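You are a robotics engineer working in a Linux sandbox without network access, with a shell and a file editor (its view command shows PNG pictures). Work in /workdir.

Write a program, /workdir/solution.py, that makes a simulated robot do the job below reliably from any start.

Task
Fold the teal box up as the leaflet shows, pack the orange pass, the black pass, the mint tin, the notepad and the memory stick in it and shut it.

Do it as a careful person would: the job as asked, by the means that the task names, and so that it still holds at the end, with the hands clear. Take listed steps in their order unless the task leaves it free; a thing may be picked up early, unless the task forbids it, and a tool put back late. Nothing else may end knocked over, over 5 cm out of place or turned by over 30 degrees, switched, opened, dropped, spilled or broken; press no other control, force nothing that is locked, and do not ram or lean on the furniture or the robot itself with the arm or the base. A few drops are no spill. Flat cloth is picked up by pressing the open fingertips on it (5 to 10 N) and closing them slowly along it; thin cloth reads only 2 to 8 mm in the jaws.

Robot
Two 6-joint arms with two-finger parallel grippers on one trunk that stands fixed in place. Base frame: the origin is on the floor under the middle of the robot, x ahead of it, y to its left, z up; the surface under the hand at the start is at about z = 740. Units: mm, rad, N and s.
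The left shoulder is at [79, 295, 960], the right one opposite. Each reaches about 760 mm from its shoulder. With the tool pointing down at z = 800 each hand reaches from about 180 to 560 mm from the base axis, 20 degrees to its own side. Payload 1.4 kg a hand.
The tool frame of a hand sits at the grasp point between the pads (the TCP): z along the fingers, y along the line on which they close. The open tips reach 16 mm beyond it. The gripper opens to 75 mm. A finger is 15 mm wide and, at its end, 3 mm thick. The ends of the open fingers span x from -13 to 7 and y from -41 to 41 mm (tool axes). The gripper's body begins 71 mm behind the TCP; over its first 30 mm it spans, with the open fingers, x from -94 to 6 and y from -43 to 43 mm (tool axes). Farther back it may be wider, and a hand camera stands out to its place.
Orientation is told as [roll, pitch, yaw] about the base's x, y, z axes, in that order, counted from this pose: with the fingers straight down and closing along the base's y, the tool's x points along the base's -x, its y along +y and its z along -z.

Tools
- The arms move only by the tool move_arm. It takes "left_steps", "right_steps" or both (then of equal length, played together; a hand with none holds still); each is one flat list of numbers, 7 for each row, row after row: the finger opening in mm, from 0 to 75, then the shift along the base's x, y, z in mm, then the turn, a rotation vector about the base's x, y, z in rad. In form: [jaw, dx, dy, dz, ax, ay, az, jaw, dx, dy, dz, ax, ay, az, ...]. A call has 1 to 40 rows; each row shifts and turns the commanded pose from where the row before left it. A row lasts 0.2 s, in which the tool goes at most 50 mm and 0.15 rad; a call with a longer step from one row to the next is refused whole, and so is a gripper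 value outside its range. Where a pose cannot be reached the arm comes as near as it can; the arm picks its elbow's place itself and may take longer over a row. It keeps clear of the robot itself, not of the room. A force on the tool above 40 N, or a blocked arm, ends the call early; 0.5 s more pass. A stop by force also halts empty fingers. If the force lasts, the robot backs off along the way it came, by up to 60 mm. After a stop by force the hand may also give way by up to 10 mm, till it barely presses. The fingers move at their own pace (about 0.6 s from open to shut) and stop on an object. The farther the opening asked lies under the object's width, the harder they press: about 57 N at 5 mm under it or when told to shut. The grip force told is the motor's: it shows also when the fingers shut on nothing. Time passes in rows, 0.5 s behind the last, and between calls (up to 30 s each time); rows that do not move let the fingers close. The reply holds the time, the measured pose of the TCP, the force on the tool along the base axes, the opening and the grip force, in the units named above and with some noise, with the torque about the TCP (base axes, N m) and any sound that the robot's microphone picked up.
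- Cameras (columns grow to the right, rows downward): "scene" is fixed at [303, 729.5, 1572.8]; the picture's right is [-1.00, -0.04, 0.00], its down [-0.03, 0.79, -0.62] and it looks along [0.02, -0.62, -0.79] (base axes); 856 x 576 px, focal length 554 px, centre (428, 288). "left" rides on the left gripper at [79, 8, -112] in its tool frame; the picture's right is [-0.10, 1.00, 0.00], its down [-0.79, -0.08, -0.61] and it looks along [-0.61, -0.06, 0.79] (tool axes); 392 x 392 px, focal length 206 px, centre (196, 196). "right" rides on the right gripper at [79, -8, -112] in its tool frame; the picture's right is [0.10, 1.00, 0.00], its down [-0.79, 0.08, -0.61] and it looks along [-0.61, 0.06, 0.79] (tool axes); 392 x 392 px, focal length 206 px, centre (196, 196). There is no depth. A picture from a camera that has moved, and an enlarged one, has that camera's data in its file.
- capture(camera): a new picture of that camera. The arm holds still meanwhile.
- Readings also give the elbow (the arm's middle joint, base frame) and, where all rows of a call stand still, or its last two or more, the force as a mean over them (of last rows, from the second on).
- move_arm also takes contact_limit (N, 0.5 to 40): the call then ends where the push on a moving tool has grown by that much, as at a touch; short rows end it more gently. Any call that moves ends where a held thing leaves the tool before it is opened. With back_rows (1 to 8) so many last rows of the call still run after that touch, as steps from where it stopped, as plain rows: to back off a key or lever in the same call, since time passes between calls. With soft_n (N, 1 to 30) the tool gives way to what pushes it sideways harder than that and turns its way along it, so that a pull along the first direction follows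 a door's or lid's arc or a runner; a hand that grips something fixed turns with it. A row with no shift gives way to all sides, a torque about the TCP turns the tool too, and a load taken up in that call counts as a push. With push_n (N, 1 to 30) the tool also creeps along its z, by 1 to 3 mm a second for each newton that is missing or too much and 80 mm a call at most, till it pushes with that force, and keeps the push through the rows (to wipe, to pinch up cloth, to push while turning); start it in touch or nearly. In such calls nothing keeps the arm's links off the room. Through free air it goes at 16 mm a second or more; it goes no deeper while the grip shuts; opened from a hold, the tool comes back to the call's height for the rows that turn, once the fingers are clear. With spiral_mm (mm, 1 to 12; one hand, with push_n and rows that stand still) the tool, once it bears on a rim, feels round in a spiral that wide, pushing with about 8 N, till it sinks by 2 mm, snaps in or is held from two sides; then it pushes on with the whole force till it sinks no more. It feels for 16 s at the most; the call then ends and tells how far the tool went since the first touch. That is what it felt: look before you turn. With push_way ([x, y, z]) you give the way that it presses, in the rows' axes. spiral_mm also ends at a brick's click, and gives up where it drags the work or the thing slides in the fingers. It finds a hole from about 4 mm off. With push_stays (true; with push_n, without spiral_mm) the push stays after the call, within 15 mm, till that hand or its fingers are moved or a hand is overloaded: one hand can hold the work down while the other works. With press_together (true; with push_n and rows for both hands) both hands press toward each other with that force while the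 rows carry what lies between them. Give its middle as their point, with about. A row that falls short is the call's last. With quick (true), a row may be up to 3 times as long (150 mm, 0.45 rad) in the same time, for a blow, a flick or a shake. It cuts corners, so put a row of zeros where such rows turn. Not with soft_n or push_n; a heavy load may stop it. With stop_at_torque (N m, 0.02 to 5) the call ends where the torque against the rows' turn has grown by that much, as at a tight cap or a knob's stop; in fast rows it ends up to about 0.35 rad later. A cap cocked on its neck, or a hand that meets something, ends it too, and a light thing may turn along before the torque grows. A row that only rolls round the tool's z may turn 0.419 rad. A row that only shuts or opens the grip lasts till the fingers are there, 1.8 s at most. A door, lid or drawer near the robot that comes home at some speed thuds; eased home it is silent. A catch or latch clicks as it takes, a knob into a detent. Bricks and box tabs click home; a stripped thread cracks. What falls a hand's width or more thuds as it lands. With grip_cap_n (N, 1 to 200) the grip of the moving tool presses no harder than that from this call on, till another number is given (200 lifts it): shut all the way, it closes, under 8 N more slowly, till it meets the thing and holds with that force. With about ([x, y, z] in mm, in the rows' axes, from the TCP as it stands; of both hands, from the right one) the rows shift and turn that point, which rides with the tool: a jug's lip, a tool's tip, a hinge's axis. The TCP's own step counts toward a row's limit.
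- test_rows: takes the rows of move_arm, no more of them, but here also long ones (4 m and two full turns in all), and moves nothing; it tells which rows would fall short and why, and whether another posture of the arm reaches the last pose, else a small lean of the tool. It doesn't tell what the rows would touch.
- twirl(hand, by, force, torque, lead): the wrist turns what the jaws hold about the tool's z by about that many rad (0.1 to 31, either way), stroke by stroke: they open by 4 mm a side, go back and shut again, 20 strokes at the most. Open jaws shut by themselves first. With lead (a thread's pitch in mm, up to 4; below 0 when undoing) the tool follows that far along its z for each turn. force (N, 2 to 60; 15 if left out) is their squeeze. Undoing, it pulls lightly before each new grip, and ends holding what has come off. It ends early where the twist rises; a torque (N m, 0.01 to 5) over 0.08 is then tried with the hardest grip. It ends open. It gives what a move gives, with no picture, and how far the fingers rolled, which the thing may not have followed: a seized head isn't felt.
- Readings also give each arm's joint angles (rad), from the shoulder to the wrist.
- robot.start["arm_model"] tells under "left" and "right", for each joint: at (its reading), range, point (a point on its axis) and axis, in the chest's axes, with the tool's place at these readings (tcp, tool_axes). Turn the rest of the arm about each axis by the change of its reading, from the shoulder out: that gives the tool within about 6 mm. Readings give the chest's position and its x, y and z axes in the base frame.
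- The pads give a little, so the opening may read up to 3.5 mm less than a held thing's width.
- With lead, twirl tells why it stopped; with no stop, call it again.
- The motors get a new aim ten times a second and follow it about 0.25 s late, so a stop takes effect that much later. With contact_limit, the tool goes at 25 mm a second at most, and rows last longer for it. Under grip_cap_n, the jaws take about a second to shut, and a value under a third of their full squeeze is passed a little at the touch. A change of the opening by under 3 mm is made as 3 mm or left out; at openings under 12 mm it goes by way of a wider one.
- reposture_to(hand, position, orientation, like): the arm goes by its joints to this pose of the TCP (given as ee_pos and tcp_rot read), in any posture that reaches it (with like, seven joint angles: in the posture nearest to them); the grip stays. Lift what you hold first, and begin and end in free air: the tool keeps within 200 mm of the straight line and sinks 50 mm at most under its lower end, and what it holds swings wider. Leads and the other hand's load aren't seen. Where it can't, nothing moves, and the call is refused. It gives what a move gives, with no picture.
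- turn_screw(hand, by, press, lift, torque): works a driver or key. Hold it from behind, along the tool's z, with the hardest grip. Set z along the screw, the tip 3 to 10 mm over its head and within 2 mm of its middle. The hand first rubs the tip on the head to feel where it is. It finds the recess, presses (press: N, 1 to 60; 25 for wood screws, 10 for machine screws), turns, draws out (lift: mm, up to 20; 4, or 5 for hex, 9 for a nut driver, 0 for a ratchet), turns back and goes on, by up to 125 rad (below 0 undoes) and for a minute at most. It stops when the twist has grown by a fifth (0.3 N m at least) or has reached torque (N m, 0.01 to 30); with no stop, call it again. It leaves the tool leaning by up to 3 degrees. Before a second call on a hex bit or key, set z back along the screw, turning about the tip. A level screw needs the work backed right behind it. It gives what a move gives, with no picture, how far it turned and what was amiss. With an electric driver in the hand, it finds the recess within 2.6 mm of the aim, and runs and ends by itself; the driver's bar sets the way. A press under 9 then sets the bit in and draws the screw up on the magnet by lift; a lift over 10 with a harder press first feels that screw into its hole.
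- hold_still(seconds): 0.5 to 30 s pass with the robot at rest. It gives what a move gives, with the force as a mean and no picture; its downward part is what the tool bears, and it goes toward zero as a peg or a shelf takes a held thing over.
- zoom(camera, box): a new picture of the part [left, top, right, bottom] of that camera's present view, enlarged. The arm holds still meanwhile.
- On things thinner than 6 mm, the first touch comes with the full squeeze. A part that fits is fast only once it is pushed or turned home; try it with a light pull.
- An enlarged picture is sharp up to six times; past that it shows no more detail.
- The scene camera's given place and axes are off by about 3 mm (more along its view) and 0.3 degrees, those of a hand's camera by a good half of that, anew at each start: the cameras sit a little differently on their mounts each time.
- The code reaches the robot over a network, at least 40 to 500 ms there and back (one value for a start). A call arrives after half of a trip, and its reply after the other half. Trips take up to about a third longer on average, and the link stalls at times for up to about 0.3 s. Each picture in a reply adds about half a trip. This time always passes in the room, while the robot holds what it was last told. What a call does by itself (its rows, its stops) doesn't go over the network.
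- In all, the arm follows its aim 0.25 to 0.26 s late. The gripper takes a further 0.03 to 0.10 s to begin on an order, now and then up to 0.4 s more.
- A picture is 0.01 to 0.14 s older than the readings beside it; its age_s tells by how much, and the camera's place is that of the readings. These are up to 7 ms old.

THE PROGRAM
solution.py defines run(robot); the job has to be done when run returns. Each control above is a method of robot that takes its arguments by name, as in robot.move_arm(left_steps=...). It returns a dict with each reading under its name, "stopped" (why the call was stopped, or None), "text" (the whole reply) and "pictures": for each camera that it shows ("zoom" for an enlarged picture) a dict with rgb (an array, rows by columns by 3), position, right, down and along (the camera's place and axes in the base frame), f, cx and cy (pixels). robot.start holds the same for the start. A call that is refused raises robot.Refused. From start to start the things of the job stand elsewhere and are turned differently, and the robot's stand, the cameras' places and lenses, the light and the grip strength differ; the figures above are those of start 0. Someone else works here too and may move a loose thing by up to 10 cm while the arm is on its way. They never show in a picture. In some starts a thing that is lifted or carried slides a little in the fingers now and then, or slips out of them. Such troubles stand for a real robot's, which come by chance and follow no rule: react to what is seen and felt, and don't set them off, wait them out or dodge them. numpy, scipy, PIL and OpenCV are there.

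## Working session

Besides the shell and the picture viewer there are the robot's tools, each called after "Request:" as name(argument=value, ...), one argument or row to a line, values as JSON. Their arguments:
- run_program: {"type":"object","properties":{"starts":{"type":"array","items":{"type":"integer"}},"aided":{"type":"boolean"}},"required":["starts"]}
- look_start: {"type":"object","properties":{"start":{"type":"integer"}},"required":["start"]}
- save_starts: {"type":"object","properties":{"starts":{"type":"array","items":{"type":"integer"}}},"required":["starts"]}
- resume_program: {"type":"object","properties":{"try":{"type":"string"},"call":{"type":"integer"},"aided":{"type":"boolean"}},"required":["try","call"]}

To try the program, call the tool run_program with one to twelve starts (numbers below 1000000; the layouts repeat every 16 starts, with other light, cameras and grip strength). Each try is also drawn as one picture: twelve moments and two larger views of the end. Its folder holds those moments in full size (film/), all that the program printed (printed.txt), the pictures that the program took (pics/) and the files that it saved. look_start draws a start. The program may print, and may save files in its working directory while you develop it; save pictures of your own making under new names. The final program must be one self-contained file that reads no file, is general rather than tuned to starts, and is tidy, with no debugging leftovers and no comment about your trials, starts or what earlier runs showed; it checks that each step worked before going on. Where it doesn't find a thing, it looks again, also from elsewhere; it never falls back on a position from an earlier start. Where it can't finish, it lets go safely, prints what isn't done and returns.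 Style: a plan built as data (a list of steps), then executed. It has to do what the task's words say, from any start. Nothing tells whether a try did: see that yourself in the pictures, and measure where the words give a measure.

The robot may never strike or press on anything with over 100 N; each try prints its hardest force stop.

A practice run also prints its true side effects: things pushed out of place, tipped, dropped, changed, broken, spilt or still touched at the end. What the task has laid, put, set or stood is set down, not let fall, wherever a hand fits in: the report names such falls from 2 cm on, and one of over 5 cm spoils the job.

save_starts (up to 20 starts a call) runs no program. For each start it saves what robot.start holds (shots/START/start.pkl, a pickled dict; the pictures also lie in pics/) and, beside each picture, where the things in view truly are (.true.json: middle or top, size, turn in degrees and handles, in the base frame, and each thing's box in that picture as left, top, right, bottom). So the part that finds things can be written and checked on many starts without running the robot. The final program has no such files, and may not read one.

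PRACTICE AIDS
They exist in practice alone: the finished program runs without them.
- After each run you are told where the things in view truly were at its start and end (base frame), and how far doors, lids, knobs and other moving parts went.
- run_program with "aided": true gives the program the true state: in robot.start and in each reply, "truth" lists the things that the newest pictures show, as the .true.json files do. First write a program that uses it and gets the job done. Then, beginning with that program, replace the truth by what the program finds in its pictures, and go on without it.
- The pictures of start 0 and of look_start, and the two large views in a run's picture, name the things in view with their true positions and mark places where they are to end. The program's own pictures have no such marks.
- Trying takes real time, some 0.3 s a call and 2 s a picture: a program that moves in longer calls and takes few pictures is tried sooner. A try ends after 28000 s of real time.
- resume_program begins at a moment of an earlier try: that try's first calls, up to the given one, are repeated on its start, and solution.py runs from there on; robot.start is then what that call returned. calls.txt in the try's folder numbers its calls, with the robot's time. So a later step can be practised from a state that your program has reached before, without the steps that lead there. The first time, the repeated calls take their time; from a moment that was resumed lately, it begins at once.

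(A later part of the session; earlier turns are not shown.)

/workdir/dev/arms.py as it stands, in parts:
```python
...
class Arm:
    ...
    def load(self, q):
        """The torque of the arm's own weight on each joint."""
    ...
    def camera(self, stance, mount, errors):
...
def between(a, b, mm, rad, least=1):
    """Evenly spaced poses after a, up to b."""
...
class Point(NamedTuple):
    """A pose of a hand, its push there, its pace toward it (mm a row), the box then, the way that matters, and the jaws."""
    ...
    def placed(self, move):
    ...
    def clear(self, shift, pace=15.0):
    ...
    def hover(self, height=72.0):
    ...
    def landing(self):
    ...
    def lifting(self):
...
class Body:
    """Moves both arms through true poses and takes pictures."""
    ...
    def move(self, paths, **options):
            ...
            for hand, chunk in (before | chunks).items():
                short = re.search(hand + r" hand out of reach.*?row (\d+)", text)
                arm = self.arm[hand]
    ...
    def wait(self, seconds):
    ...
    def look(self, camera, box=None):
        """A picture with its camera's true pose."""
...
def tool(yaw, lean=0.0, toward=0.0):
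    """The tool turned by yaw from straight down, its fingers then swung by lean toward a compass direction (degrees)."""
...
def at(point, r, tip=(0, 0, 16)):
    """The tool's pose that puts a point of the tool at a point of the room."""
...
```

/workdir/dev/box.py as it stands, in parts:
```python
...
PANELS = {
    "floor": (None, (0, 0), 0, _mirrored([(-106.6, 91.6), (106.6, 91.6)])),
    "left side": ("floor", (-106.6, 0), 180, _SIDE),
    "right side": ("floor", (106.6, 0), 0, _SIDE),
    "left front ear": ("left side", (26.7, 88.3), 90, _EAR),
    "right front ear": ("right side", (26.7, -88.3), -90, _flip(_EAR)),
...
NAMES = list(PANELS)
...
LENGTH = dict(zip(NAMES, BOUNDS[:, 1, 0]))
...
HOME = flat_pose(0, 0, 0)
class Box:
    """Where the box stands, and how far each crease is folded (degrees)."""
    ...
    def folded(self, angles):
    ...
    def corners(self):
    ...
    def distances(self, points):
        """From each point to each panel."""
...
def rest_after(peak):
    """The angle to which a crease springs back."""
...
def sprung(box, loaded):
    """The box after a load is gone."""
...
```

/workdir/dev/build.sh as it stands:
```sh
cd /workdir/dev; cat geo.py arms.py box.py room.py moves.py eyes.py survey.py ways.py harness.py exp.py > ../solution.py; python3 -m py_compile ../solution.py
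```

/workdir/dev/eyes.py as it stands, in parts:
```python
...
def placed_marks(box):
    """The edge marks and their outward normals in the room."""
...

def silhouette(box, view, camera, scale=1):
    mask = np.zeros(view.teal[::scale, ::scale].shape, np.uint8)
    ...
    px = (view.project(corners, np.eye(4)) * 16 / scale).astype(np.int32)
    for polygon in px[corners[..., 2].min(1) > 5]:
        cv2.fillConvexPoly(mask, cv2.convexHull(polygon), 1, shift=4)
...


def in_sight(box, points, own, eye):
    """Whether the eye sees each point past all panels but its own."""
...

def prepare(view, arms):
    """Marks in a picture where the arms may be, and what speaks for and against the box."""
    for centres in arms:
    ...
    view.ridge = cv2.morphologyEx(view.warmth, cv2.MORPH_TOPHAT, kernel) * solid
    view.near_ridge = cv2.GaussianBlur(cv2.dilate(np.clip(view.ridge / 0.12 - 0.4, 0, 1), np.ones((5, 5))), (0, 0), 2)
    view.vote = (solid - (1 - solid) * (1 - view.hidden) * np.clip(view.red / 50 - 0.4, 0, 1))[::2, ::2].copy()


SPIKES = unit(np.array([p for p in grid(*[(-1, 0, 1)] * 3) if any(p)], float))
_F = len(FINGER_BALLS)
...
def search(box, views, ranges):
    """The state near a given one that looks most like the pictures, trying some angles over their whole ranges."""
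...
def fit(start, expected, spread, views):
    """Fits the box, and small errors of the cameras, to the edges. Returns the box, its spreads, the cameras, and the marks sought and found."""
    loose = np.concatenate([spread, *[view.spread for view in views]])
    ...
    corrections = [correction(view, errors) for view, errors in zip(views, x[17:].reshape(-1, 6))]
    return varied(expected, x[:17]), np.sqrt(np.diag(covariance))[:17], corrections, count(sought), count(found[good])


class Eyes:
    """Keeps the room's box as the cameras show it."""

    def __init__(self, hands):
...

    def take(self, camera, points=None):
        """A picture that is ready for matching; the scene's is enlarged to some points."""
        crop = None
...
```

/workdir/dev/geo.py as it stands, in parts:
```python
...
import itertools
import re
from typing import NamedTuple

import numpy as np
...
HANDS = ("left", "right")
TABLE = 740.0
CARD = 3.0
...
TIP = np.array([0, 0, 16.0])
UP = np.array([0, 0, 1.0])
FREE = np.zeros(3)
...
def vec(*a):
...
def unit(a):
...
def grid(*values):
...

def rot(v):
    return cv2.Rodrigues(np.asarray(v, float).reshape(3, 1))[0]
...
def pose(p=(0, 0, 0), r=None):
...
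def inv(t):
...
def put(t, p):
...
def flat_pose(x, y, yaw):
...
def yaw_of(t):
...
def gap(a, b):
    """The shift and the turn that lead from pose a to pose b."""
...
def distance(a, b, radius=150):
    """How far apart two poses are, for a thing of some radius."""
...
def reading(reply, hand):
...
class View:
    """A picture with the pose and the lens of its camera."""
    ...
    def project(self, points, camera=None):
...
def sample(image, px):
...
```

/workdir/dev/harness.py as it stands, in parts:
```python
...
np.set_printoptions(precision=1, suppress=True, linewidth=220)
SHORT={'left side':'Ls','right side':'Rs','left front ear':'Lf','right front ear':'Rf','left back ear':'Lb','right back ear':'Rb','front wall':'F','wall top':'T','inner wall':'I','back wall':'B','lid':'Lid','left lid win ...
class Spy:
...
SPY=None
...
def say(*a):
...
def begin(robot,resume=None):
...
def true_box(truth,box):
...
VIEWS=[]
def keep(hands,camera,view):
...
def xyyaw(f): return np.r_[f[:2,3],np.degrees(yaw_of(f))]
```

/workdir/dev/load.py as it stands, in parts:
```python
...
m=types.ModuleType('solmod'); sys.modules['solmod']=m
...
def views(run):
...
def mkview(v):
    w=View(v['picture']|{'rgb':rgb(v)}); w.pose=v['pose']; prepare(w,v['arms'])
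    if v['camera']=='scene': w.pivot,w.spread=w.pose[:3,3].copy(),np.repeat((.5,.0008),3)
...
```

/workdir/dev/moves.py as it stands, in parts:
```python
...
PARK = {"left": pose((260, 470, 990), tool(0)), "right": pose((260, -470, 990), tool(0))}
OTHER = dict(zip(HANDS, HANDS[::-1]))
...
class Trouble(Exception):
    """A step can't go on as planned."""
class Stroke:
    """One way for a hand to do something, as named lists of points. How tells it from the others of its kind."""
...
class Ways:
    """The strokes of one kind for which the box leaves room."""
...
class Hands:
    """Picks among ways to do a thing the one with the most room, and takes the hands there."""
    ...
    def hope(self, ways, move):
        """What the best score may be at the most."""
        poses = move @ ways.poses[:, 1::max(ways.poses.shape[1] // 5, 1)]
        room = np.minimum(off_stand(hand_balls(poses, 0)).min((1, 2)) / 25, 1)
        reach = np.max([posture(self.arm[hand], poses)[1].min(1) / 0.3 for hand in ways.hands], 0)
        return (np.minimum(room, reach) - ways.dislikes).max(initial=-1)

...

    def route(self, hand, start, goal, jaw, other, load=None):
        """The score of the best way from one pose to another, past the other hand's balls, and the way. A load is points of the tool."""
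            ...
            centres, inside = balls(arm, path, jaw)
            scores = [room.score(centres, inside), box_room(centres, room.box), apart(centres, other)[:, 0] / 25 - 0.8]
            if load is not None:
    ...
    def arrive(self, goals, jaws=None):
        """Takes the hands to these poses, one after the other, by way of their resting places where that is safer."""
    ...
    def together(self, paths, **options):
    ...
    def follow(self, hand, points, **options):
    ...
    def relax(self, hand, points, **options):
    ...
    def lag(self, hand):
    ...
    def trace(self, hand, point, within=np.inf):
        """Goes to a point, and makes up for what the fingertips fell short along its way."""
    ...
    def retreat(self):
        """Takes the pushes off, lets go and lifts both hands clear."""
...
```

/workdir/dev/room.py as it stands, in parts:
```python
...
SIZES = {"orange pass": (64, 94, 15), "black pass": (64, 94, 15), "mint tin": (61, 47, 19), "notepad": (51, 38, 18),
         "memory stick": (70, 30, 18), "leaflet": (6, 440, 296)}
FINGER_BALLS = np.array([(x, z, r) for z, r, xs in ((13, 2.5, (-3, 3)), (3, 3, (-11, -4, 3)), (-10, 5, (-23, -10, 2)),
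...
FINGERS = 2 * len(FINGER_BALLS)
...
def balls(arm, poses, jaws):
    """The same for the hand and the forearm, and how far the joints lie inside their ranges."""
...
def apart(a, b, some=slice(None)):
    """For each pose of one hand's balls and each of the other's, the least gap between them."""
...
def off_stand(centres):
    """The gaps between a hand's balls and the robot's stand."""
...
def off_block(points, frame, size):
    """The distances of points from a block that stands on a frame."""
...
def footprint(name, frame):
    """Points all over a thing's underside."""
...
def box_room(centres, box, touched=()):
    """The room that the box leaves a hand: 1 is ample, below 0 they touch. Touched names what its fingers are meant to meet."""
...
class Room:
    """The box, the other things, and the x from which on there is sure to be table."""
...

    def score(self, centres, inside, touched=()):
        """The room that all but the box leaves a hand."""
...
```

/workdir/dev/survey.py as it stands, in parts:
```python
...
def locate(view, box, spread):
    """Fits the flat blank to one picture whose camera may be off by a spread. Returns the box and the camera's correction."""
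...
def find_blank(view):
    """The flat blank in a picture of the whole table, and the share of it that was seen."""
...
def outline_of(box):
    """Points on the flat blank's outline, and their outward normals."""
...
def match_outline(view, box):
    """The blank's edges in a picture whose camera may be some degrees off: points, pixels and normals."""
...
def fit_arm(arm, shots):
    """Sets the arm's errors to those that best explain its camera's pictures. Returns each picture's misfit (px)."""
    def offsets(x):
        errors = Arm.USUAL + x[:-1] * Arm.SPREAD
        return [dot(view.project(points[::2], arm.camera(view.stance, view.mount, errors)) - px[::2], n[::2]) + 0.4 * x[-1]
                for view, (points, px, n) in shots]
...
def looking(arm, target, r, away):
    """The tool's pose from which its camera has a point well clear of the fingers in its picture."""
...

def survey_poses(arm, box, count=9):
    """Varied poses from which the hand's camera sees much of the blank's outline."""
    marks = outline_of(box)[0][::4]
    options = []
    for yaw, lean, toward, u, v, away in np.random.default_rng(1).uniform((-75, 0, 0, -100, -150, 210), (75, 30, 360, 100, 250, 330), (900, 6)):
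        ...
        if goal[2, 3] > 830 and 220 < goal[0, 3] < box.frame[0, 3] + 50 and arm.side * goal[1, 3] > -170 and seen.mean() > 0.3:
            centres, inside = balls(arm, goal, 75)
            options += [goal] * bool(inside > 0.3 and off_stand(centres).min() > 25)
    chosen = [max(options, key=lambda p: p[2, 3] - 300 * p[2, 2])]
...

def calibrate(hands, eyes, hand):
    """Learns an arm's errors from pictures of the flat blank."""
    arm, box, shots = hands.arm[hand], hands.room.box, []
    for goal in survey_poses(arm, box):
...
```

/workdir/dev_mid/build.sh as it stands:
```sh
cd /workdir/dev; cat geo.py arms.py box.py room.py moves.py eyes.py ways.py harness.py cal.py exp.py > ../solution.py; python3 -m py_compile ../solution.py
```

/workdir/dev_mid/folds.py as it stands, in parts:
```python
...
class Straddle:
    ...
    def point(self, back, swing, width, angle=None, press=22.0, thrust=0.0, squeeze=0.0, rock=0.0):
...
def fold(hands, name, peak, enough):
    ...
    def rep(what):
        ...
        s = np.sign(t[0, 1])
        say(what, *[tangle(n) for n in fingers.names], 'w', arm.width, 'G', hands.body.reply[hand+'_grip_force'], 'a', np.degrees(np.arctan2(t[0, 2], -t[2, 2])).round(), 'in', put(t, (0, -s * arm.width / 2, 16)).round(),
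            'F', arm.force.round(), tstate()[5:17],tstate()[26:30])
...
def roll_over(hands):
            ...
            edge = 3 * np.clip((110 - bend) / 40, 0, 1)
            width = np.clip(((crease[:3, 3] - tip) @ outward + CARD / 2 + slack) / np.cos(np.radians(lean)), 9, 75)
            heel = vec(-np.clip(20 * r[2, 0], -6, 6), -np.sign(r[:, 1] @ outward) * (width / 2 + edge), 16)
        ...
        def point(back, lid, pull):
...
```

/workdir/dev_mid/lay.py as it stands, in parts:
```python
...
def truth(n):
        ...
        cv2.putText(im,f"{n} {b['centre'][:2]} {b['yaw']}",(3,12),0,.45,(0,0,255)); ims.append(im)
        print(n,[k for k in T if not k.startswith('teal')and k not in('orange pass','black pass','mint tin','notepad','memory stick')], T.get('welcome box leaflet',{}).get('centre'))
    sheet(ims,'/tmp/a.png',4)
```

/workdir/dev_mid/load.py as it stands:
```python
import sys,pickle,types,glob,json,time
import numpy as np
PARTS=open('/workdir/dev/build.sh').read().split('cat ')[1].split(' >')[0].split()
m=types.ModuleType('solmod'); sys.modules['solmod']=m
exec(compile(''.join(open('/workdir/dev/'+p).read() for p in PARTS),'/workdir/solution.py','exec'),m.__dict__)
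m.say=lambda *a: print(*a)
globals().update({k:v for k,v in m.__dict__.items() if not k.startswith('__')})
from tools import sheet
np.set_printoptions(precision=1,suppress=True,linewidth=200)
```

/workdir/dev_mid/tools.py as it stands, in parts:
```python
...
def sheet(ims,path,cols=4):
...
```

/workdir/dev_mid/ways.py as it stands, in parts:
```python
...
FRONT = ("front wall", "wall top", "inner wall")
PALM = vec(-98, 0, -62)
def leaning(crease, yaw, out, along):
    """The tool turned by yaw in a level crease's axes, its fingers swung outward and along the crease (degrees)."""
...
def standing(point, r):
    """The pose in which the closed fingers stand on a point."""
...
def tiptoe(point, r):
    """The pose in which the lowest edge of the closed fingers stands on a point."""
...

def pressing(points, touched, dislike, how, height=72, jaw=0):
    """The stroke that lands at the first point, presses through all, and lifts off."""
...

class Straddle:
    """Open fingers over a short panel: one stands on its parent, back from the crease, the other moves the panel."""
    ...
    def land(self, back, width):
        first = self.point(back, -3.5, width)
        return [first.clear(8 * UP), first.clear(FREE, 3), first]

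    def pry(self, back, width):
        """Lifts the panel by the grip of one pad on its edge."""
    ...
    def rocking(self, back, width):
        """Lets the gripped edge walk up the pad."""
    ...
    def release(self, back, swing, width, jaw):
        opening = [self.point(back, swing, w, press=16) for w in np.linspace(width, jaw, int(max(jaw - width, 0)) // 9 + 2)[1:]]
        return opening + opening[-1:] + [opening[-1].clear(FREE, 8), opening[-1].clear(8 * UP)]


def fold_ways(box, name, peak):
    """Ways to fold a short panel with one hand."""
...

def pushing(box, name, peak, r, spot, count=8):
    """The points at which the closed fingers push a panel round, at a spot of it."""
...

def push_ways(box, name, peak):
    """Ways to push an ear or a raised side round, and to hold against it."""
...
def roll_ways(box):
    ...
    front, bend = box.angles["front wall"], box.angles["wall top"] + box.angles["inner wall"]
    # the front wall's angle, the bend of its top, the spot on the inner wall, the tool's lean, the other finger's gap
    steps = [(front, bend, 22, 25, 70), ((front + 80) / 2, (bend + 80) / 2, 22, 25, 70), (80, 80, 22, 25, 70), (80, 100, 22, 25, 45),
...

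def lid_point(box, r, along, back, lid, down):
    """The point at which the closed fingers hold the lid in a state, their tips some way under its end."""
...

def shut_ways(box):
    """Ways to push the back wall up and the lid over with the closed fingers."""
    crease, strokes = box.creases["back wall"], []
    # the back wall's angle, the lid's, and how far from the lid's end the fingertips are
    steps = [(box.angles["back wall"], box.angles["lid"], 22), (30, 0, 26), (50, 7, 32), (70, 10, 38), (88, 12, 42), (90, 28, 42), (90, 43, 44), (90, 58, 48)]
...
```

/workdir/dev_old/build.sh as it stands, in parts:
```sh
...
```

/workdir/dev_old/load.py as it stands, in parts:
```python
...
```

View /tmp/a.png

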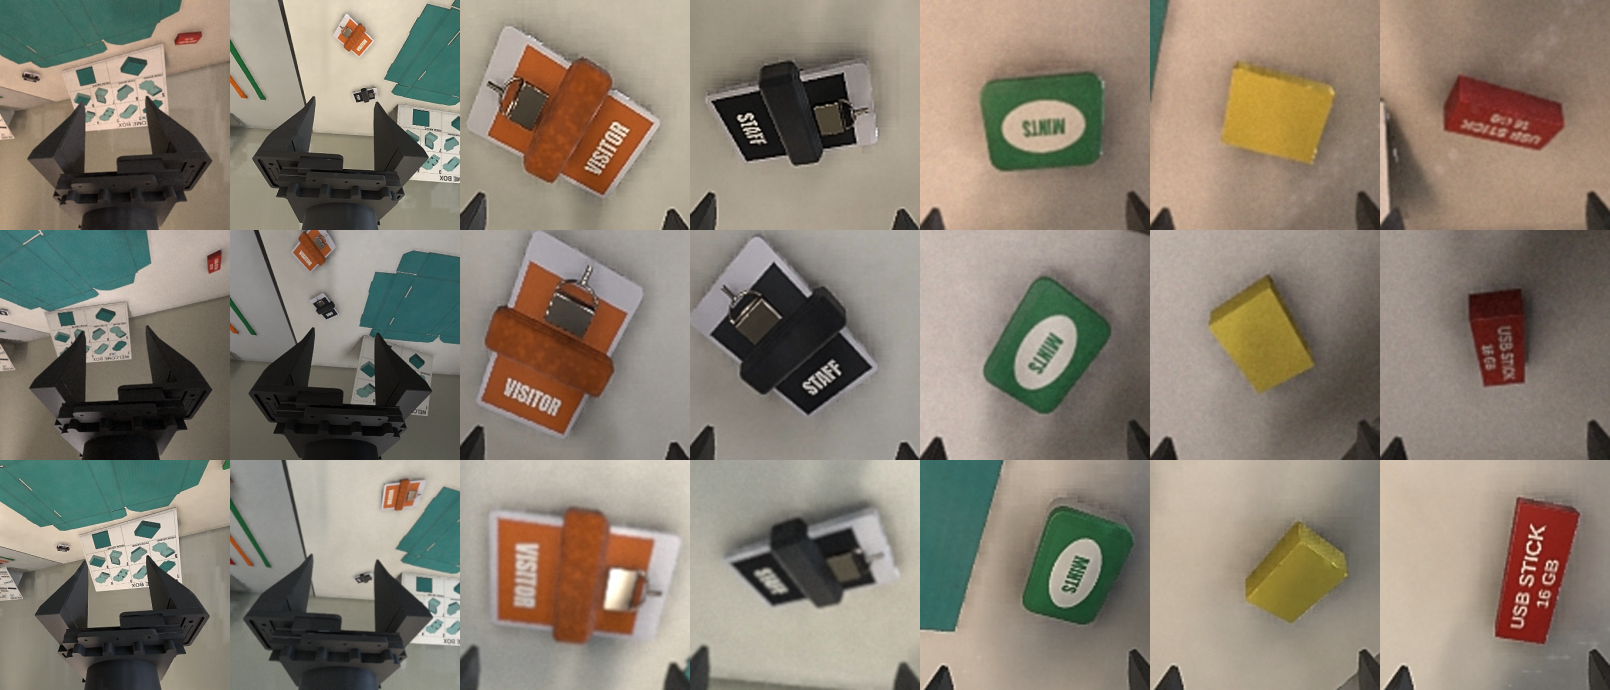

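```bash
cd /workdir/dev; sed -i 's/ + 0.4 \* x\[-1\]$/ + 0.4 * (x[-1] - 1)/' survey.py; grep STOP ../runs/073_start3/log.txt | cut -c1-150; cat > things.py <<'E'


# ---------------------------------------------------------------- finding the loose things and the leaflet

# Each thing's hue (None for black), and the blocks of it that have this colour: lowest and highest corner.
_PASS = [((-26, -42, 11), (26, 35, 12)), ((-33.5, -10.5, 3), (33.5, 10.5, 16))]
LOOKS = {"orange pass": ((11, 36), _PASS), "black pass": (None, _PASS), "mint tin": ((110, 165), [((-30, -23, 12), (30, 23, 19))]),
         "notepad": ((42, 75), [((-25.5, -19, 0), (25.5, 19, 18))]), "memory stick": ((-20, 10), [((-35, -15, 0), (35, 15, 18))])}


def coloured(view, name):
    """The outlines of the patches in a picture that have a thing's colour."""
    hue, saturation, value = cv2.split(cv2.cvtColor(cv2.GaussianBlur(view.rgb, (0, 0), 0.7), cv2.COLOR_RGB2HSV))
    if LOOKS[name][0]:
        low, high = LOOKS[name][0]
        mask = ((hue - low) % 360 < high - low) & (saturation > 0.42) & (value > 22)
    else:
        around = cv2.morphologyEx(value, cv2.MORPH_CLOSE, np.ones((81, 81)))
        mask = (value < 0.5 * around) & (value < 95) & (view.tint < 0.2 * value + 6)
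    mask = cv2.morphologyEx((mask & (view.hidden < 0.5)).astype(np.uint8), cv2.MORPH_CLOSE, np.ones((3, 3)))
    return cv2.findContours(mask, cv2.RETR_EXTERNAL, cv2.CHAIN_APPROX_NONE)[0]


def on_level(view, px, z):
    ray = view.pose[:3, :3] @ np.r_[(px - view.centre) / view.f, 1]
    return view.pose[:3, 3] + ray * (z - view.pose[2, 3]) / min(ray[2], -0.01)


def ground(box, point):
    """The height on which a thing lies at a place."""
    return TABLE + CARD * (box.distances(vec(*point[:2], TABLE + 1))[0] < 1)


def find_thing(view, name, box):
    """How well a thing's shape fits the best patch of its colour (0 to 1), and its frame there."""
    blocks = np.array([grid(*zip(*block)) for block in LOOKS[name][1]], float)
    best = (0.0, None)
    for outline in coloured(view, name):
        middle = on_level(view, outline.mean((0, 1)), TABLE + 13)
        area = cv2.contourArea(outline) * (put(inv(view.pose), middle)[2] / view.f) ** 2
        if not (len(outline) > 20 and 0.25 < area / np.prod(SIZES[name][:2]) < 2.5 and 120 < middle[0] < 900 and -660 < middle[1] < 760):
            continue
        corner, z = outline.min((0, 1)) - 30, ground(box, middle)
        patch = cv2.fillPoly(np.zeros(np.ptp(outline, axis=(0, 1))[::-1] + 60, np.uint8), [outline - corner], 1)

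        def overlap(place):
            frame, shape = pose((*place[:2], z), rot((0, 0, np.radians(place[2])))), np.zeros_like(patch)
            for px in view.project(put(frame, blocks)) - corner:
                cv2.fillConvexPoly(shape, cv2.convexHull((16 * px).astype(np.int32)), 1, shift=4)
            return np.count_nonzero(shape & patch) / np.count_nonzero(shape | patch), frame, place

        for fitted in sorted((overlap(vec(*middle[:2], yaw)) for yaw in range(0, 360, 15)), key=lambda f: -f[0])[:4]:
            for step in np.repeat((3, 1.5, 0.7), 4):
                fitted = max([fitted] + [overlap(fitted[2] + step * way) for way in np.r_[np.eye(3), -np.eye(3)]], key=lambda f: f[0])
            best = max(best, fitted[:2], key=lambda b: b[0])
    return best


def find_leaflet(views, box):
    """The leaflet's frame: that of the leaning plane on which its teal drawings lie alike in several pictures."""
    drawings = [view.teal * (1 - view.hidden) * (1 - cv2.dilate(silhouette(box, view, view.pose), np.ones((9, 9)))) for view in views]
    spots = np.array(grid([0], range(-520, 521, 8), range(15, 260, 8)), float)
    best = (0, None)
    for x, yaw in grid(np.arange(box.frame[0, 3] + 100, 900, 6), np.radians(range(-24, 25, 3))):
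        frame = flat_pose(x, 0, yaw) @ pose(r=rot((0, np.radians(32), 0)))
        votes = sum(sample(teal, view.project(put(frame, spots))) for teal, view in zip(drawings, views)) > 1.5
        best = max(best, (votes.sum(), frame, votes), key=lambda b: b[0])
    say("leaflet", best[0], np.percentile(spots[best[2], 1], (1, 99)))
    return best[1] @ pose((0, np.percentile(spots[best[2], 1], (1, 99)).mean(), 0)) if best[0] > 60 else None
E
sed -i 's/survey.py ways/survey.py things.py ways/' build.sh
cat > t.py <<'E'
from load import *
from lay import truth
for n in (1,2,3,4,5,6,7,9,10,11,13,14):
    V=views(f'073_start{n}'); T={t['name']:t for v in V for t in v['truth']}; box=Box(V[-1]['frame']); W=box.frame@inv(true_box(list(T.values()),box)[0].frame)
    t=time.time(); out=[]
    for k,name in enumerate(LOOKS):
        tf=W@flat_pose(*T[name]['centre'][:2],np.radians(T[name]['yaw']))
        for j,v in enumerate((V[0],V[24 if k<2 else 12],V[-5+k])):
            s,f=find_thing(mkview(v),name,box)
            if f is None: out.append('-'); continue
            d=xyyaw(inv(tf)@f); d[2]=(d[2]+90)%180-90 if k>1 else d[2]
            out.append(f'{s*100:.0f}'+(f':{d[0]:.0f},{d[1]:.0f},{d[2]:.0f} |' if j==2 else f':{np.hypot(*d[:2]):.0f}'))
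    print(n,*out,round(time.time()-t,1))
    t=time.time(); f=find_leaflet([mkview(V[k]) for k in (0,11,23)],box); L=T.get('welcome box leaflet',{})
    print('   ',xyyaw(f).round(),put(f,(0,0,148)).round(),L.get('centre'),L.get('yaw'),round(time.time()-t,1))
E
export OMP_NUM_THREADS=1; python t.py | paste - - - | sed 's/\t/ /g'
```

```text
[35] STOP None ["right row 1 (row 1: the arm would meet the robot's body; short by 11.0 mm and 0.035 rad)"]
[37] STOP None ["right row 1 (row 1: the arm would meet the robot's body; short by 30.0 mm and 0.14 rad)"]
[39] STOP None ["right row 1 (row 1: the arm would meet the robot's body; short by 34.0 mm and 0.052 rad)"]
[41] STOP None ["right row 1 (row 1: the arm would meet the robot's body; short by 43.0 mm and 0.07 rad)"]
[43] STOP None ["right row 1 (row 1: the arm would meet the robot's body; short by 29.0 mm and 0.14 rad)"]
[45] STOP None ["right row 1 (row 1: the arm would meet the robot's body; short by 23.0 mm and 0.14 rad)"]
1 85:5 91:2 93:-1,-2,-1 | 87:3 86:2 92:-1,-0,3 | 74:3 - 79:2,5,8 | 83:2 86:2 92:-2,-2,-0 | 80:3 69:4 89:-1,4,0 | 0.9 leaflet 181 [-80.  233.6]     [604.  76.  -9.] [682.  64. 866.] None None 1.5
2 87:2 72:6 92:2,-2,2 | 88:2 81:2 90:1,-0,-2 | 78:2 - 85:-2,-2,4 | 89:2 85:0 91:1,-1,-3 | 85:2 68:6 88:-0,-1,1 | 1.0 leaflet 176 [-170.  160.]     [705.  -5.   0.] [783.  -5. 866.] None None 1.5
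3 73:3 48:29 92:-2,-5,0 | 83:1 12:190 77:8,-3,-17 | - - 71:2,-2,3 | 80:1 84:3 92:1,1,2 | 82:1 59:5 89:2,-1,-2 | 1.0 leaflet 216 [-280.    86.8]     [641. -94. -12.] [ 718. -111.  866.] [731.0, -114.0, 873.0] -102.0 1.4
4 70:1 88:3 94:1,-3,-1 | 81:3 80:4 77:-3,-2,60 | - - 86:2,3,-2 | 85:3 - 90:6,4,-0 | 31:17 85:5 92:4,-1,0 | 0.7 leaflet 173 [-208.  112.]     [766. -47.  12.] [843. -31. 866.] None None 0.6
5 87:2 - 92:-3,-0,-0 | 91:2 85:2 94:1,-1,-0 | 80:2 - 86:-1,2,3 | 86:2 79:2 93:1,-1,-1 | 85:1 86:2 88:-1,0,-0 | 0.7 leaflet 221 [-222.4  136. ]     [604. -43.   3.] [682. -39. 866.] [703.0, -37.0, 873.0] -87.0 1.3
6 88:2 85:3 93:1,-3,-1 | 88:1 25:416 90:0,-5,180 | - - 80:3,1,5 | - 80:3 90:2,1,0 | 85:1 57:3 82:-3,-1,-3 | 0.7 leaflet 169 [-122.6  194.6]     [723.  36.   3.] [801.  40. 866.] [826.0, 63.0, 873.0] -86.0 1.0
7 89:1 90:2 92:1,-2,-1 | 90:1 88:2 93:-2,-3,-0 | 81:3 - 80:4,2,6 | 83:3 82:2 91:1,-3,-1 | 85:2 - 89:4,-2,0 | 1.0 leaflet 205 [-240.  120.]     [671. -58. -15.] [747. -78. 866.] None None 1.1
9 - 88:7 90:-1,-8,-180 | 52:646 84:2 93:1,-1,-0 | 82:1 35:4 83:4,1,-4 | 93:2 84:2 90:1,-1,1 | 91:1 73:2 90:-0,-4,-1 | 1.0 leaflet 177 [-185.9  168. ]     [644.  -9.  -6.] [722. -17. 866.] None None 1.2
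10 77:4 75:6 91:-4,-2,-1 | 80:0 - 89:-4,-5,-179 | - 82:3 84:0,2,2 | 82:1 79:3 92:1,2,2 | - 77:2 88:0,-2,-0 | 0.9 leaflet 172 [-24. 336.]     [683. 155.  -6.] [761. 147. 866.] None None 0.8
11 85:3 - 84:2,-2,1 | 87:2 78:3 89:0,-7,-180 | - 35:1 83:-4,-1,2 | 84:2 82:4 94:-0,-1,0 | - 80:4 90:-3,-2,-0 | 0.6 leaflet 210 [  8. 368.]     [617. 188.  -3.] [695. 184. 866.] [716.0, 172.0, 873.0] -93.0 1.0
13 86:0 86:6 90:2,-0,0 | 89:2 77:2 90:-2,-1,0 | 79:3 39:8 79:4,2,-1 | 85:1 81:7 91:1,3,1 | 85:1 75:8 89:4,-2,2 | 0.9 leaflet 200 [-64.1 288. ]     [562. 112.   3.] [641. 116. 866.] [675.0, 116.0, 873.0] -87.0 1.2
14 - 77:2 81:3,-1,1 | 50:565 64:8 75:-4,-3,56 | - - 86:3,-1,3 | 86:3 82:2 90:-3,1,1 | 83:4 86:3 90:-2,1,1 | 0.9 leaflet 177 [-41.9 312. ]     [641. 135.   0.] [720. 135. 866.] None None 1.1
```

```bash
cd /workdir/dev; cat > t.py <<'E'
from load import *
C=pickle.load(open('../runs/073_start3/calls.pkl','rb'))
n,(h,e)=pickle.load(open('../runs/073_start3/ck_cal.pkl','rb'))
for c in C:
    if c[0] in (33,35,37,45):
        r=c[3]; p=reading(r,'right'); a=h.arm['right']; ce,ins=balls(a,p,75)
        print(c[0],r['right_ee_pos'],r['right_tcp_rot'],r['right_joint angles'],off_stand(ce).min().round(),off_stand(ce).argmin()-FINGERS,h.room.score(ce,ins).round(2),len(c[2]['right_steps'])//7,[l[:200] for l in r['text'].split('\n') if 'out of reach' in l][:c[0]==35])
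ims=[]
for n,k in ((1,2),(3,2),(3,1),(4,1),(14,1),(6,1),(9,0)):
    V=views(f'073_start{n}'); name=list(LOOKS)[k]; w=mkview(V[-5+k]); s,f=find_thing(w,name,Box(V[-1]['frame']))
    im=cv2.resize(np.clip(w.rgb,0,255).astype('u1'),None,fx=2,fy=2); cv2.polylines(im,[2*c for c in coloured(w,name)],True,(255,0,255))
    for b in LOOKS[name][1]: cv2.polylines(im,[cv2.convexHull((2*w.project(put(f,grid(*zip(*b))))).astype(np.int32))],True,(0,255,255))
    ims.append(im[130:350,282:502])
for n in (3,5,6,11,13,14,4):
    V=views(f'073_start{n}'); vs=[mkview(V[k]) for k in (0,11,23)]; m.say=lambda *a:0; f=find_leaflet(vs,Box(V[-1]['frame'])); w=vs[1+(f[1,3]<0)]
    im=np.clip(w.rgb,0,255).astype('u1'); cv2.polylines(im,[w.project(put(f,[(0,-220,0),(0,220,0),(0,220,296),(0,-220,296)])).astype(np.int32)],True,(255,0,0)); ims.append(im[30:250,86:306])
sheet(ims,'/tmp/a.png',7)
E
export OMP_NUM_THREADS=1; python t.py
```

```text
33 [232.6, -337.5, 906.7] [-0.016, -0.354, 0.29] [-0.25, -0.518, 0.0, 2.492, 0.852, 1.405, -0.511] 60.0 -29 0.24 7 []
35 [234.4, -312.8, 901.9] [-0.058, -0.342, 0.252] [-0.045, -0.536, 0.0, 2.524, 0.81, 1.527, -0.279] 61.0 -26 -0.27 5 ["right hand out of reach, approached as far as the arm can: row 1 (row 1: the arm would meet the robot's body; short by 11.0 mm and 0.035 rad)"]
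37 [234.6, -312.5, 901.9] [-0.056, -0.344, 0.25] [-0.045, -0.536, 0.0, 2.524, 0.81, 1.527, -0.278] 61.0 -26 -0.27 7 []
45 [237.0, -308.0, 901.4] [-0.057, -0.347, 0.251] [-0.016, -0.531, 0.0, 2.524, 0.798, 1.536, -0.251] 63.0 -26 -0.28 12 []
```

View /tmp/a.png

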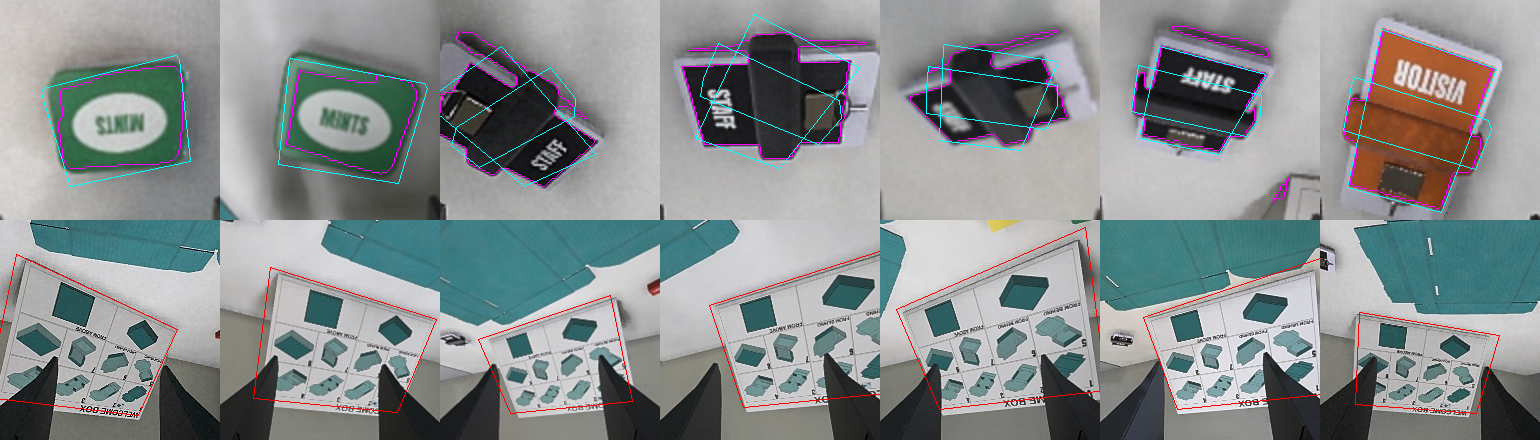

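```bash
cd /workdir/dev; python - <<'E'
t=open('things.py').read()
t=t.replace("(saturation > 0.42)","(saturation > (0.27 if name == \"mint tin\" else 0.42))").replace("(110, 165)","(100, 165)")
t=t.replace("""        mask = (value < 0.5 * around) & (value < 95) & (view.tint < 0.2 * value + 6)
    mask = cv2.morphologyEx((mask & (view.hidden < 0.5)).astype(np.uint8), cv2.MORPH_CLOSE, np.ones((3, 3)))
    return cv2.findContours(mask, cv2.RETR_EXTERNAL, cv2.CHAIN_APPROX_NONE)[0]
""","""        mask = (value < 0.42 * around) & (value < 85) & (view.tint < 0.2 * value + 6)
    outlines = lambda mask: cv2.findContours(mask.astype(np.uint8), cv2.RETR_EXTERNAL, cv2.CHAIN_APPROX_NONE)[0]
    filled = cv2.fillPoly(np.zeros(mask.shape, np.uint8), outlines(mask & (view.hidden < 0.5)), 1)
    return outlines(cv2.morphologyEx(filled, cv2.MORPH_OPEN, np.ones((3, 3))))
""")
t=t.replace("""        for fitted in sorted((overlap(vec(*middle[:2], yaw)) for yaw in range(0, 360, 15)), key=lambda f: -f[0])[:4]:
            for step in np.repeat((3, 1.5, 0.7), 4):
                fitted = max([fitted] + [overlap(fitted[2] + step * way) for way in np.r_[np.eye(3), -np.eye(3)]], key=lambda f: f[0])
            best = max(best, fitted[:2], key=lambda b: b[0])
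""","""        fits = [overlap(vec(*middle[:2], yaw)) for yaw in range(0, 360, 20)]
        for step, count in ((6, 12), (4, 8), (3, 6), (3, 4), (2, 4), (2, 4), (2, 3), (1, 3), (1, 2), (1, 2), (1, 2), (0.5, 2), (0.5, 1)):
            fits = [max([f] + [overlap(f[2] + step * way) for way in np.r_[np.eye(3), -np.eye(3)]], key=first) for f in fits]
            fits = sorted(fits, key=first)[-count:]
        best = max(best, fits[0][:2], key=first)
""")
t=t.replace("def find_leaflet(views, box):","def find_leaflet(views, box, lean=32):").replace("np.radians(32)","np.radians(lean)")
open('things.py','w').write(t)
import glob,re
for f in ('things.py','eyes.py','moves.py','survey.py'):
    s=open(f).read().replace("key=lambda b: b[0]","key=score_of").replace("key=first","key=score_of"); open(f,'w').write(s)
g=open('geo.py').read().replace("def rot(v):","def score_of(option):\n    return option[0]\n\n\ndef rot(v):"); open('geo.py','w').write(g)
E
cat > t.py <<'E'
from load import *
for n in (1,2,3,4,5,6,7,9,10,11,13,14):
    V=views(f'073_start{n}'); T={t['name']:t for v in V for t in v['truth']}; box=Box(V[-1]['frame']); W=box.frame@inv(true_box(list(T.values()),box)[0].frame)
    t=time.time(); out=[]
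    for k,name in enumerate(LOOKS):
        tf=W@flat_pose(*T[name]['centre'][:2],np.radians(T[name]['yaw']))
        for j,v in enumerate((V[0],V[24 if k<2 else 12],V[-5+k])):
            s,f=find_thing(mkview(v),name,box)
            if f is None: out.append('-'); continue
            d=xyyaw(inv(tf)@f); d[2]=(d[2]+90)%180-90 if k>1 else d[2]
            if k<3: out.append(f'{s*100:.0f}'+(f':{d[0]:.0f},{d[1]:.0f},{d[2]:.0f} |' if j==2 else f':{np.hypot(*d[:2]):.0f}'))
    print(n,*out,round(time.time()-t,1))
    if n in (3,5,11,13):
        vs=[mkview(V[k]) for k in (0,11,23)]; m.say=lambda *a: print('  ',a[1],end=' ')
        for lean in (20,26,32,38): print(lean,xyyaw(find_leaflet(vs,box,lean)).round(),end='')
        print()
E
export OMP_NUM_THREADS=1; python t.py
```

```text
1 76:6 90:2 93:-1,-1,-1 | 84:3 84:3 92:-0,-1,-1 | 85:2 27:26 90:1,3,-1 | 0.8
2 76:2 70:10 84:2,-1,0 | 76:1 78:4 89:1,-1,-1 | 89:2 41:4 91:-1,-2,1 | 0.8
3 71:1 49:31 82:-1,-5,1 | 82:3 - 85:3,-3,-3 | 80:1 - 85:3,-0,-1 | 1.1
   201 20 [662. -85. -15.]   212 26 [641. -93. -12.]   216 32 [641. -94. -12.]   202 38 [616. -95.  -9.]
4 69:4 88:4 93:0,-3,0 | 77:3 80:3 91:1,-2,-2 | 79:2 81:4 91:3,1,-0 | - 0.8
5 87:2 - 86:-3,-3,-0 | 89:1 82:3 92:1,-1,-2 | 88:1 - 92:0,0,-2 | 0.8
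   208 20 [632. -32.   0.]   222 26 [616. -37.   3.]   221 32 [604. -43.   3.]   205 38 [580. -40.   3.]
6 87:1 85:4 84:1,-2,-0 | 84:0 - 88:-1,2,0 | - 77:5 86:3,-0,-3 | - 0.7
7 88:2 90:2 84:0,-3,-0 | 88:3 84:3 92:-2,-2,1 | 89:2 35:9 92:3,1,0 | - 0.7
9 - 89:2 92:-1,-1,-1 | 47:637 84:3 92:1,-0,0 | 88:1 89:2 92:2,1,1 | 0.7
10 75:3 74:7 91:-4,-2,-1 | 75:4 - 84:-6,2,-1 | - 87:3 91:-0,1,1 | - 0.7
11 84:1 - 85:2,1,1 | 86:1 75:2 88:1,-0,1 | - 83:2 90:-3,-1,-1 | - 0.7
   212 20 [645. 191.  -6.]   217 26 [635. 184.  -3.]   210 32 [617. 188.  -3.]   197 38 [593. 192.  -3.]
13 86:1 88:1 84:2,1,0 | 86:1 61:4 89:-1,-1,1 | 88:1 86:6 92:3,1,-0 | 1.2
   198 20 [592. 120.   0.]   218 26 [586. 120.   0.]   200 32 [562. 112.   3.]   193 38 [544. 112.   3.]
14 - 77:3 82:3,-1,0 | - - 83:0,-3,-4 | - 48:2 91:1,-1,2 | 0.6
```

```bash
cd /workdir/dev; python - <<'E'
t=open('things.py').read()
t=t.replace("def find_leaflet(views, box, lean=32):","def find_leaflet(views, box):").replace("np.radians(lean)","np.radians(27)")
t=t.replace("""    best = (0.0, None)
    for outline in coloured""","""    raised = box.corners()[..., 2].max(1) > TABLE + 25
    shown = np.pad((view.hidden < 0.5) & (silhouette(box, view, view.pose, some=raised) == 0), 30)
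    best = (0.0, None)
    for outline in coloured""")
t=t.replace("""[outline - corner], 1)

""","""[outline - corner], 1)
        counted = shown[corner[1] + 30:, corner[0] + 30:][:len(patch), :patch.shape[1]] | patch

""")
t=t.replace("return np.count_nonzero(shape & patch) / np.count_nonzero(shape | patch), frame, place","""both, either, either_shown = map(np.count_nonzero, (shape & patch, shape | patch, (shape | patch) & counted))
            return both / (0.3 * either + 0.7 * either_shown), frame, place""")
t=t.replace('''    say("leaflet", best[0], np.percentile(spots[best[2], 1], (1, 99)))\n''','')
open('things.py','w').write(t)
r=open('room.py').read().replace('"leaflet": (6, 440, 296)','"leaflet": (6, 440, 320)')
r=r.replace('''    def score(self, centres''','''    def in_the_way(self, boxes):
        """The loose things that the box would come near in any of these states."""
        return [name for name, frame in self.things.items() if name != "leaflet" and frame[2, 3] == TABLE
                and min(box.distances(footprint(name, frame)).min() for box in boxes) < 14]

    def score(self, centres''')
open('room.py','w').write(r)
e=open('eyes.py').read()
e=e.replace("def silhouette(box, view, camera, scale=1):","def silhouette(box, view, camera, scale=1, some=True):").replace("px[corners[..., 2].min(1) > 5]","px[(corners[..., 2].min(1) > 5) & some]")
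e=e[:e.index('\n\nclass Eyes')]
e=e.replace('''def prepare(view, arms):
    """Marks in a picture where the arms may be, and what speaks for and against the box."""''','''def prepare(view, arms, box):
    """Marks in a picture where the arms may be, and what speaks for and against the box."""''')
e=e.replace('''    view.near_ridge =''','''    for slot in put(box.frame, SLOTS) if box.angles["front wall"] < 75 else ():
        if in_sight(box, slot, 0, view.pose[:3, 3]).any() and put(inv(view.pose), slot)[:, 2].min() > 20:
            cv2.fillConvexPoly(view.ridge, cv2.convexHull(view.project(slot).astype(np.int32)), 0)
    view.near_ridge =''')
e=e.replace("SPIKES =","SLOTS = [grid((side * 35, side * 82), (-91, -79), [CARD]) for side in (-1, 1)]\nSPIKES =")
open('eyes.py','w').write(e)
s=open('survey.py').read()
s=s.replace("def survey_poses(arm, box, count=9):","def survey_poses(arm, room, count=9):").replace("    marks = outline_of(box)[0][::4]\n    options = []","    box, options = room.box, []\n    marks = outline_of(box)[0][::4]")
s=s.replace("""            centres, inside = balls(arm, goal, 75)
            options += [goal] * bool(inside > 0.3 and off_stand(centres).min() > 25)""","""            options += [goal] * bool(room.score(*balls(arm, goal, 75)) > 0.9)""")
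s=s[:s.index('\n\ndef calibrate')]
open('survey.py','w').write(s)
m=open('moves.py').read()
m=m.replace('''        """What the best score may be at the most."""
        poses = move @ ways.poses[:, 1::max(ways.poses.shape[1] // 5, 1)]''','''        """About what the best score may be at the most."""
        some = slice(None, None, len(ways.strokes) // 150 + 1)
        poses = move @ ways.poses[some, 1::max(ways.poses.shape[1] // 5, 1)]''').replace("- ways.dislikes).max(initial=-1)","- ways.dislikes[some]).max(initial=-1)")
open('moves.py','w').write(m)
l=open('load.py').read().replace("prepare(w,v['arms'])","prepare(w,v['arms'],Box(v['frame'],v['angles']))"); open('load.py','w').write(l)
E
cat > look.py <<'E'


# ---------------------------------------------------------------- looking

class Eyes:
    """Keeps the room as the cameras show it."""

    def __init__(self, hands):
        self.hands, self.body, self.room = hands, hands.body, hands.room
        self.wide = View(self.body.robot.start["pictures"]["scene"])
        self.off = dict.fromkeys(HANDS, np.eye(4))

    def take(self, camera, points=None):
        """A picture that is ready for matching; the scene's is enlarged to some points."""
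        crop = None
        if camera == "scene" and points is not None:
            px, size = self.wide.project(points).reshape(-1, 2), vec(*self.wide.teal.shape[::-1])
            half = size * np.clip(((np.ptp(px, axis=0) + 50) / size).max(), 0.25, 1) / 2
            middle = np.clip((px.min(0) + px.max(0)) / 2, half, size - half)
            crop = np.r_[middle - half, middle + half].round().tolist()
        view = self.body.look(camera, crop)
        keep(self.hands, camera, view)  # DEV
        prepare(view, [balls(arm, arm.now(), arm.width)[0] for arm in self.body.arm.values()], self.room.box)
        view.camera = camera
        if camera == "scene":
            view.pivot, view.spread = view.pose[:3, 3].copy(), np.repeat((0.5, 0.0008), 3)
        else:
            view.pivot, view.spread = put(self.body.arm[camera].now(), TIP), np.repeat((1.8, 0.007), 3)
        return view

    def visit(self, hand, target, away=220, swing=0):
        """Takes a hand to where its camera sees a point from above, and gives that picture; None where it can't."""
        arm, options = self.hands.arm[hand], []
        for yaw, lean, more in grid((0, -25, 25, -50, 50, -80, 80), (0, 15, 30, 45), (0, 50, 110)):
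            heading = bearing(arm, target)
            goal = looking(arm, target, tool(heading + swing + yaw, lean, heading), away + more)
            centres, inside = balls(arm, goal, 75)
            room = min(1, self.room.score(centres, inside), box_room(centres, self.room.box) / 3)
            options.append((room - abs(yaw) / 300 - lean / 150 - more / 400, room, goal))
        _, room, goal = max(options, key=score_of)
        if room < 0.3:
            return None
        other = self.hands.arm[OTHER[hand]]
        crowded = apart(balls(arm, goal, 75)[0], balls(other, other.goal, 75)[0]).min() < 70
        self.hands.arrive((PARK if crowded else {}) | {hand: goal}, {hand: 75})
        return self.take(hand)

    def survey(self):
        """Finds the blank, the errors of the scene camera and of the arms, the leaflet and the loose things."""
        for _ in range(3):
            self.hands.arrive(PARK)
            self.room.box, share = find_blank(self.take("scene"))
            view = self.take("scene", self.room.box.corners())
            self.room.box = blank = locate(view, self.room.box, (0.01, 1e-5))[0]
            self.body.scene = locate(view, blank, (3, 0.005))[1] @ self.body.scene
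            world(blank)  # DEV
            ahead = [self.calibrate(hand) for hand in HANDS] if share > 0.4 else [None]
            if all(ahead):
                break
        else:
            raise Trouble("the flat box wasn't found")
        leaflet = find_leaflet(ahead + [self.take("scene")], blank)
        if leaflet is not None:
            self.room.things["leaflet"] = leaflet
        self.seek(list(LOOKS))
        self.room.edge = min(blank.frame[0, 3] - 160, *(frame[0, 3] - 30 for frame in self.room.things.values()))
        say("survey edge", round(self.room.edge), *[f"{k[:3]}{xyyaw(f).round()}" for k, f in self.room.things.items()])

    def calibrate(self, hand):
        """Learns an arm's errors from pictures of the flat blank. If they agree, gives a picture of what lies beyond it."""
        arm, shots, view = self.hands.arm[hand], [], None
        for goal in survey_poses(arm, self.room):
            self.hands.arrive({hand: goal}, {hand: 75})
            shot = self.take(hand)
            edges = match_outline(shot, self.room.box)
            if edges:
                shots.append((shot, edges))
                if len(shots) in (1, 3):
                    fit_arm(arm, shots)
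        while len(shots) > 4 and not view:
            misfit = fit_arm(arm, shots)
            shots.pop(misfit.argmax())
            if misfit.max() < 0.8:
                self.hands.arrive({hand: pose((330, 230 * arm.side, 1010), tool(-20 * arm.side, 48, -20 * arm.side))})
                view = self.take(hand)
        self.hands.arrive(PARK)
        return view

    def spot(self, name, view):
        """Notes where a picture shows a thing. Tells whether it does."""
        likeness, frame = find_thing(view, name, self.room.box) if view else (0, None)
        if likeness > 0.68:
            self.room.things[name] = frame
        if view: spotted(name, view, likeness, frame)  # DEV
        return likeness > 0.68

    def seek(self, names):
        """Looks for things from more and more places, till all are found."""
        def pictures():
            self.hands.arrive(PARK, dict.fromkeys(HANDS, 75))
            yield from map(self.take, ("scene", *HANDS))
            box = self.room.box
            for hand in HANDS:
                yield self.visit(hand, box.frame[:3, 3], 280)
            for (x, y), (hand, arm) in grid([(560, 400), (330, 420), (560, 120), (280, 120), (450, 600)], self.hands.arm.items()):
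                yield self.visit(hand, vec(x, y * arm.side, TABLE), 330)

        for view in pictures():
            names = [name for name in names if not self.spot(name, view)]
            if not names:
                return
        raise Trouble(f"the {' and the '.join(names)} can't be found")

    def inspect(self, name):
        """Finds a thing and takes a close look at it."""
        for swing in (0, 40, -40):
            place = self.room.things[name][:3, 3]
            if self.spot(name, self.visit(nearer(place), place, 200, swing)):
                return
            self.seek([name])

    def see(self, ranges=None):
        """Brings the box up to date. Ranges are the limits of the angles that may have changed much."""
        ranges, box = ranges or {}, self.room.box
        loose = [name for names in ranges for name in np.atleast_1d(names)]
        spread = np.r_[25, 25, 8, [25 if name in loose else 1.5 if abs(box.angles[name]) < 3 else 3 for name in NAMES[1:]]]
        near = [hand for hand, arm in self.body.arm.items() if distance(arm.goal, PARK[hand]) > 50]
        views = [self.take(camera, box.corners()) for camera in near + ["scene"]]
        for turn_ in range(5):
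            found, covariance, corrections, sought, seen = fit(search(box, views, ranges), box, spread, views)
            unsure = [names for names in ranges if not settled(found, np.atleast_1d(names), covariance, sought, seen)]
            lost = seen.sum() < max(40, 0.5 * sought.sum())
            saw(found, views, ranges, covariance, corrections, sought, seen)  # DEV
            if turn_ == 4 or not lost and (not unsure or turn_ >= 2):
                break
            panel = "floor" if lost else np.atleast_1d(unsure[0])[-1]
            target = found.corners()[NAMES.index(panel)].mean(0)
            view = self.visit((nearer(target), OTHER[nearer(target)])[turn_ % 2], target, 290 if lost else 210, 40 * (turn_ // 2))
            views += [view] * bool(view)
        self.room.box = found
        self.off |= {view.camera: inv(correction) for view, correction in zip(views, corrections)}

    def move_for(self, hand):
        """What takes strokes from where they were planned to the box, as this hand has to aim at it."""
        return self.off[hand] @ self.room.box.frame @ inv(HOME)


def settled(box, names, covariance, sought, seen):
    """Whether the pictures tell well enough how far these creases are folded together."""
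    pick = np.isin(NAMES, names)
    weights, angle = np.r_[0, 0, pick], sum(box.angles[name] for name in names)
    matters = 1 if "ear" in names[0] or angle > 40 else 0.5
    return np.sqrt(weights @ covariance @ weights) * matters < 3.5 and seen[pick].sum() >= 0.4 * sought[pick].sum()


def bearing(arm, point):
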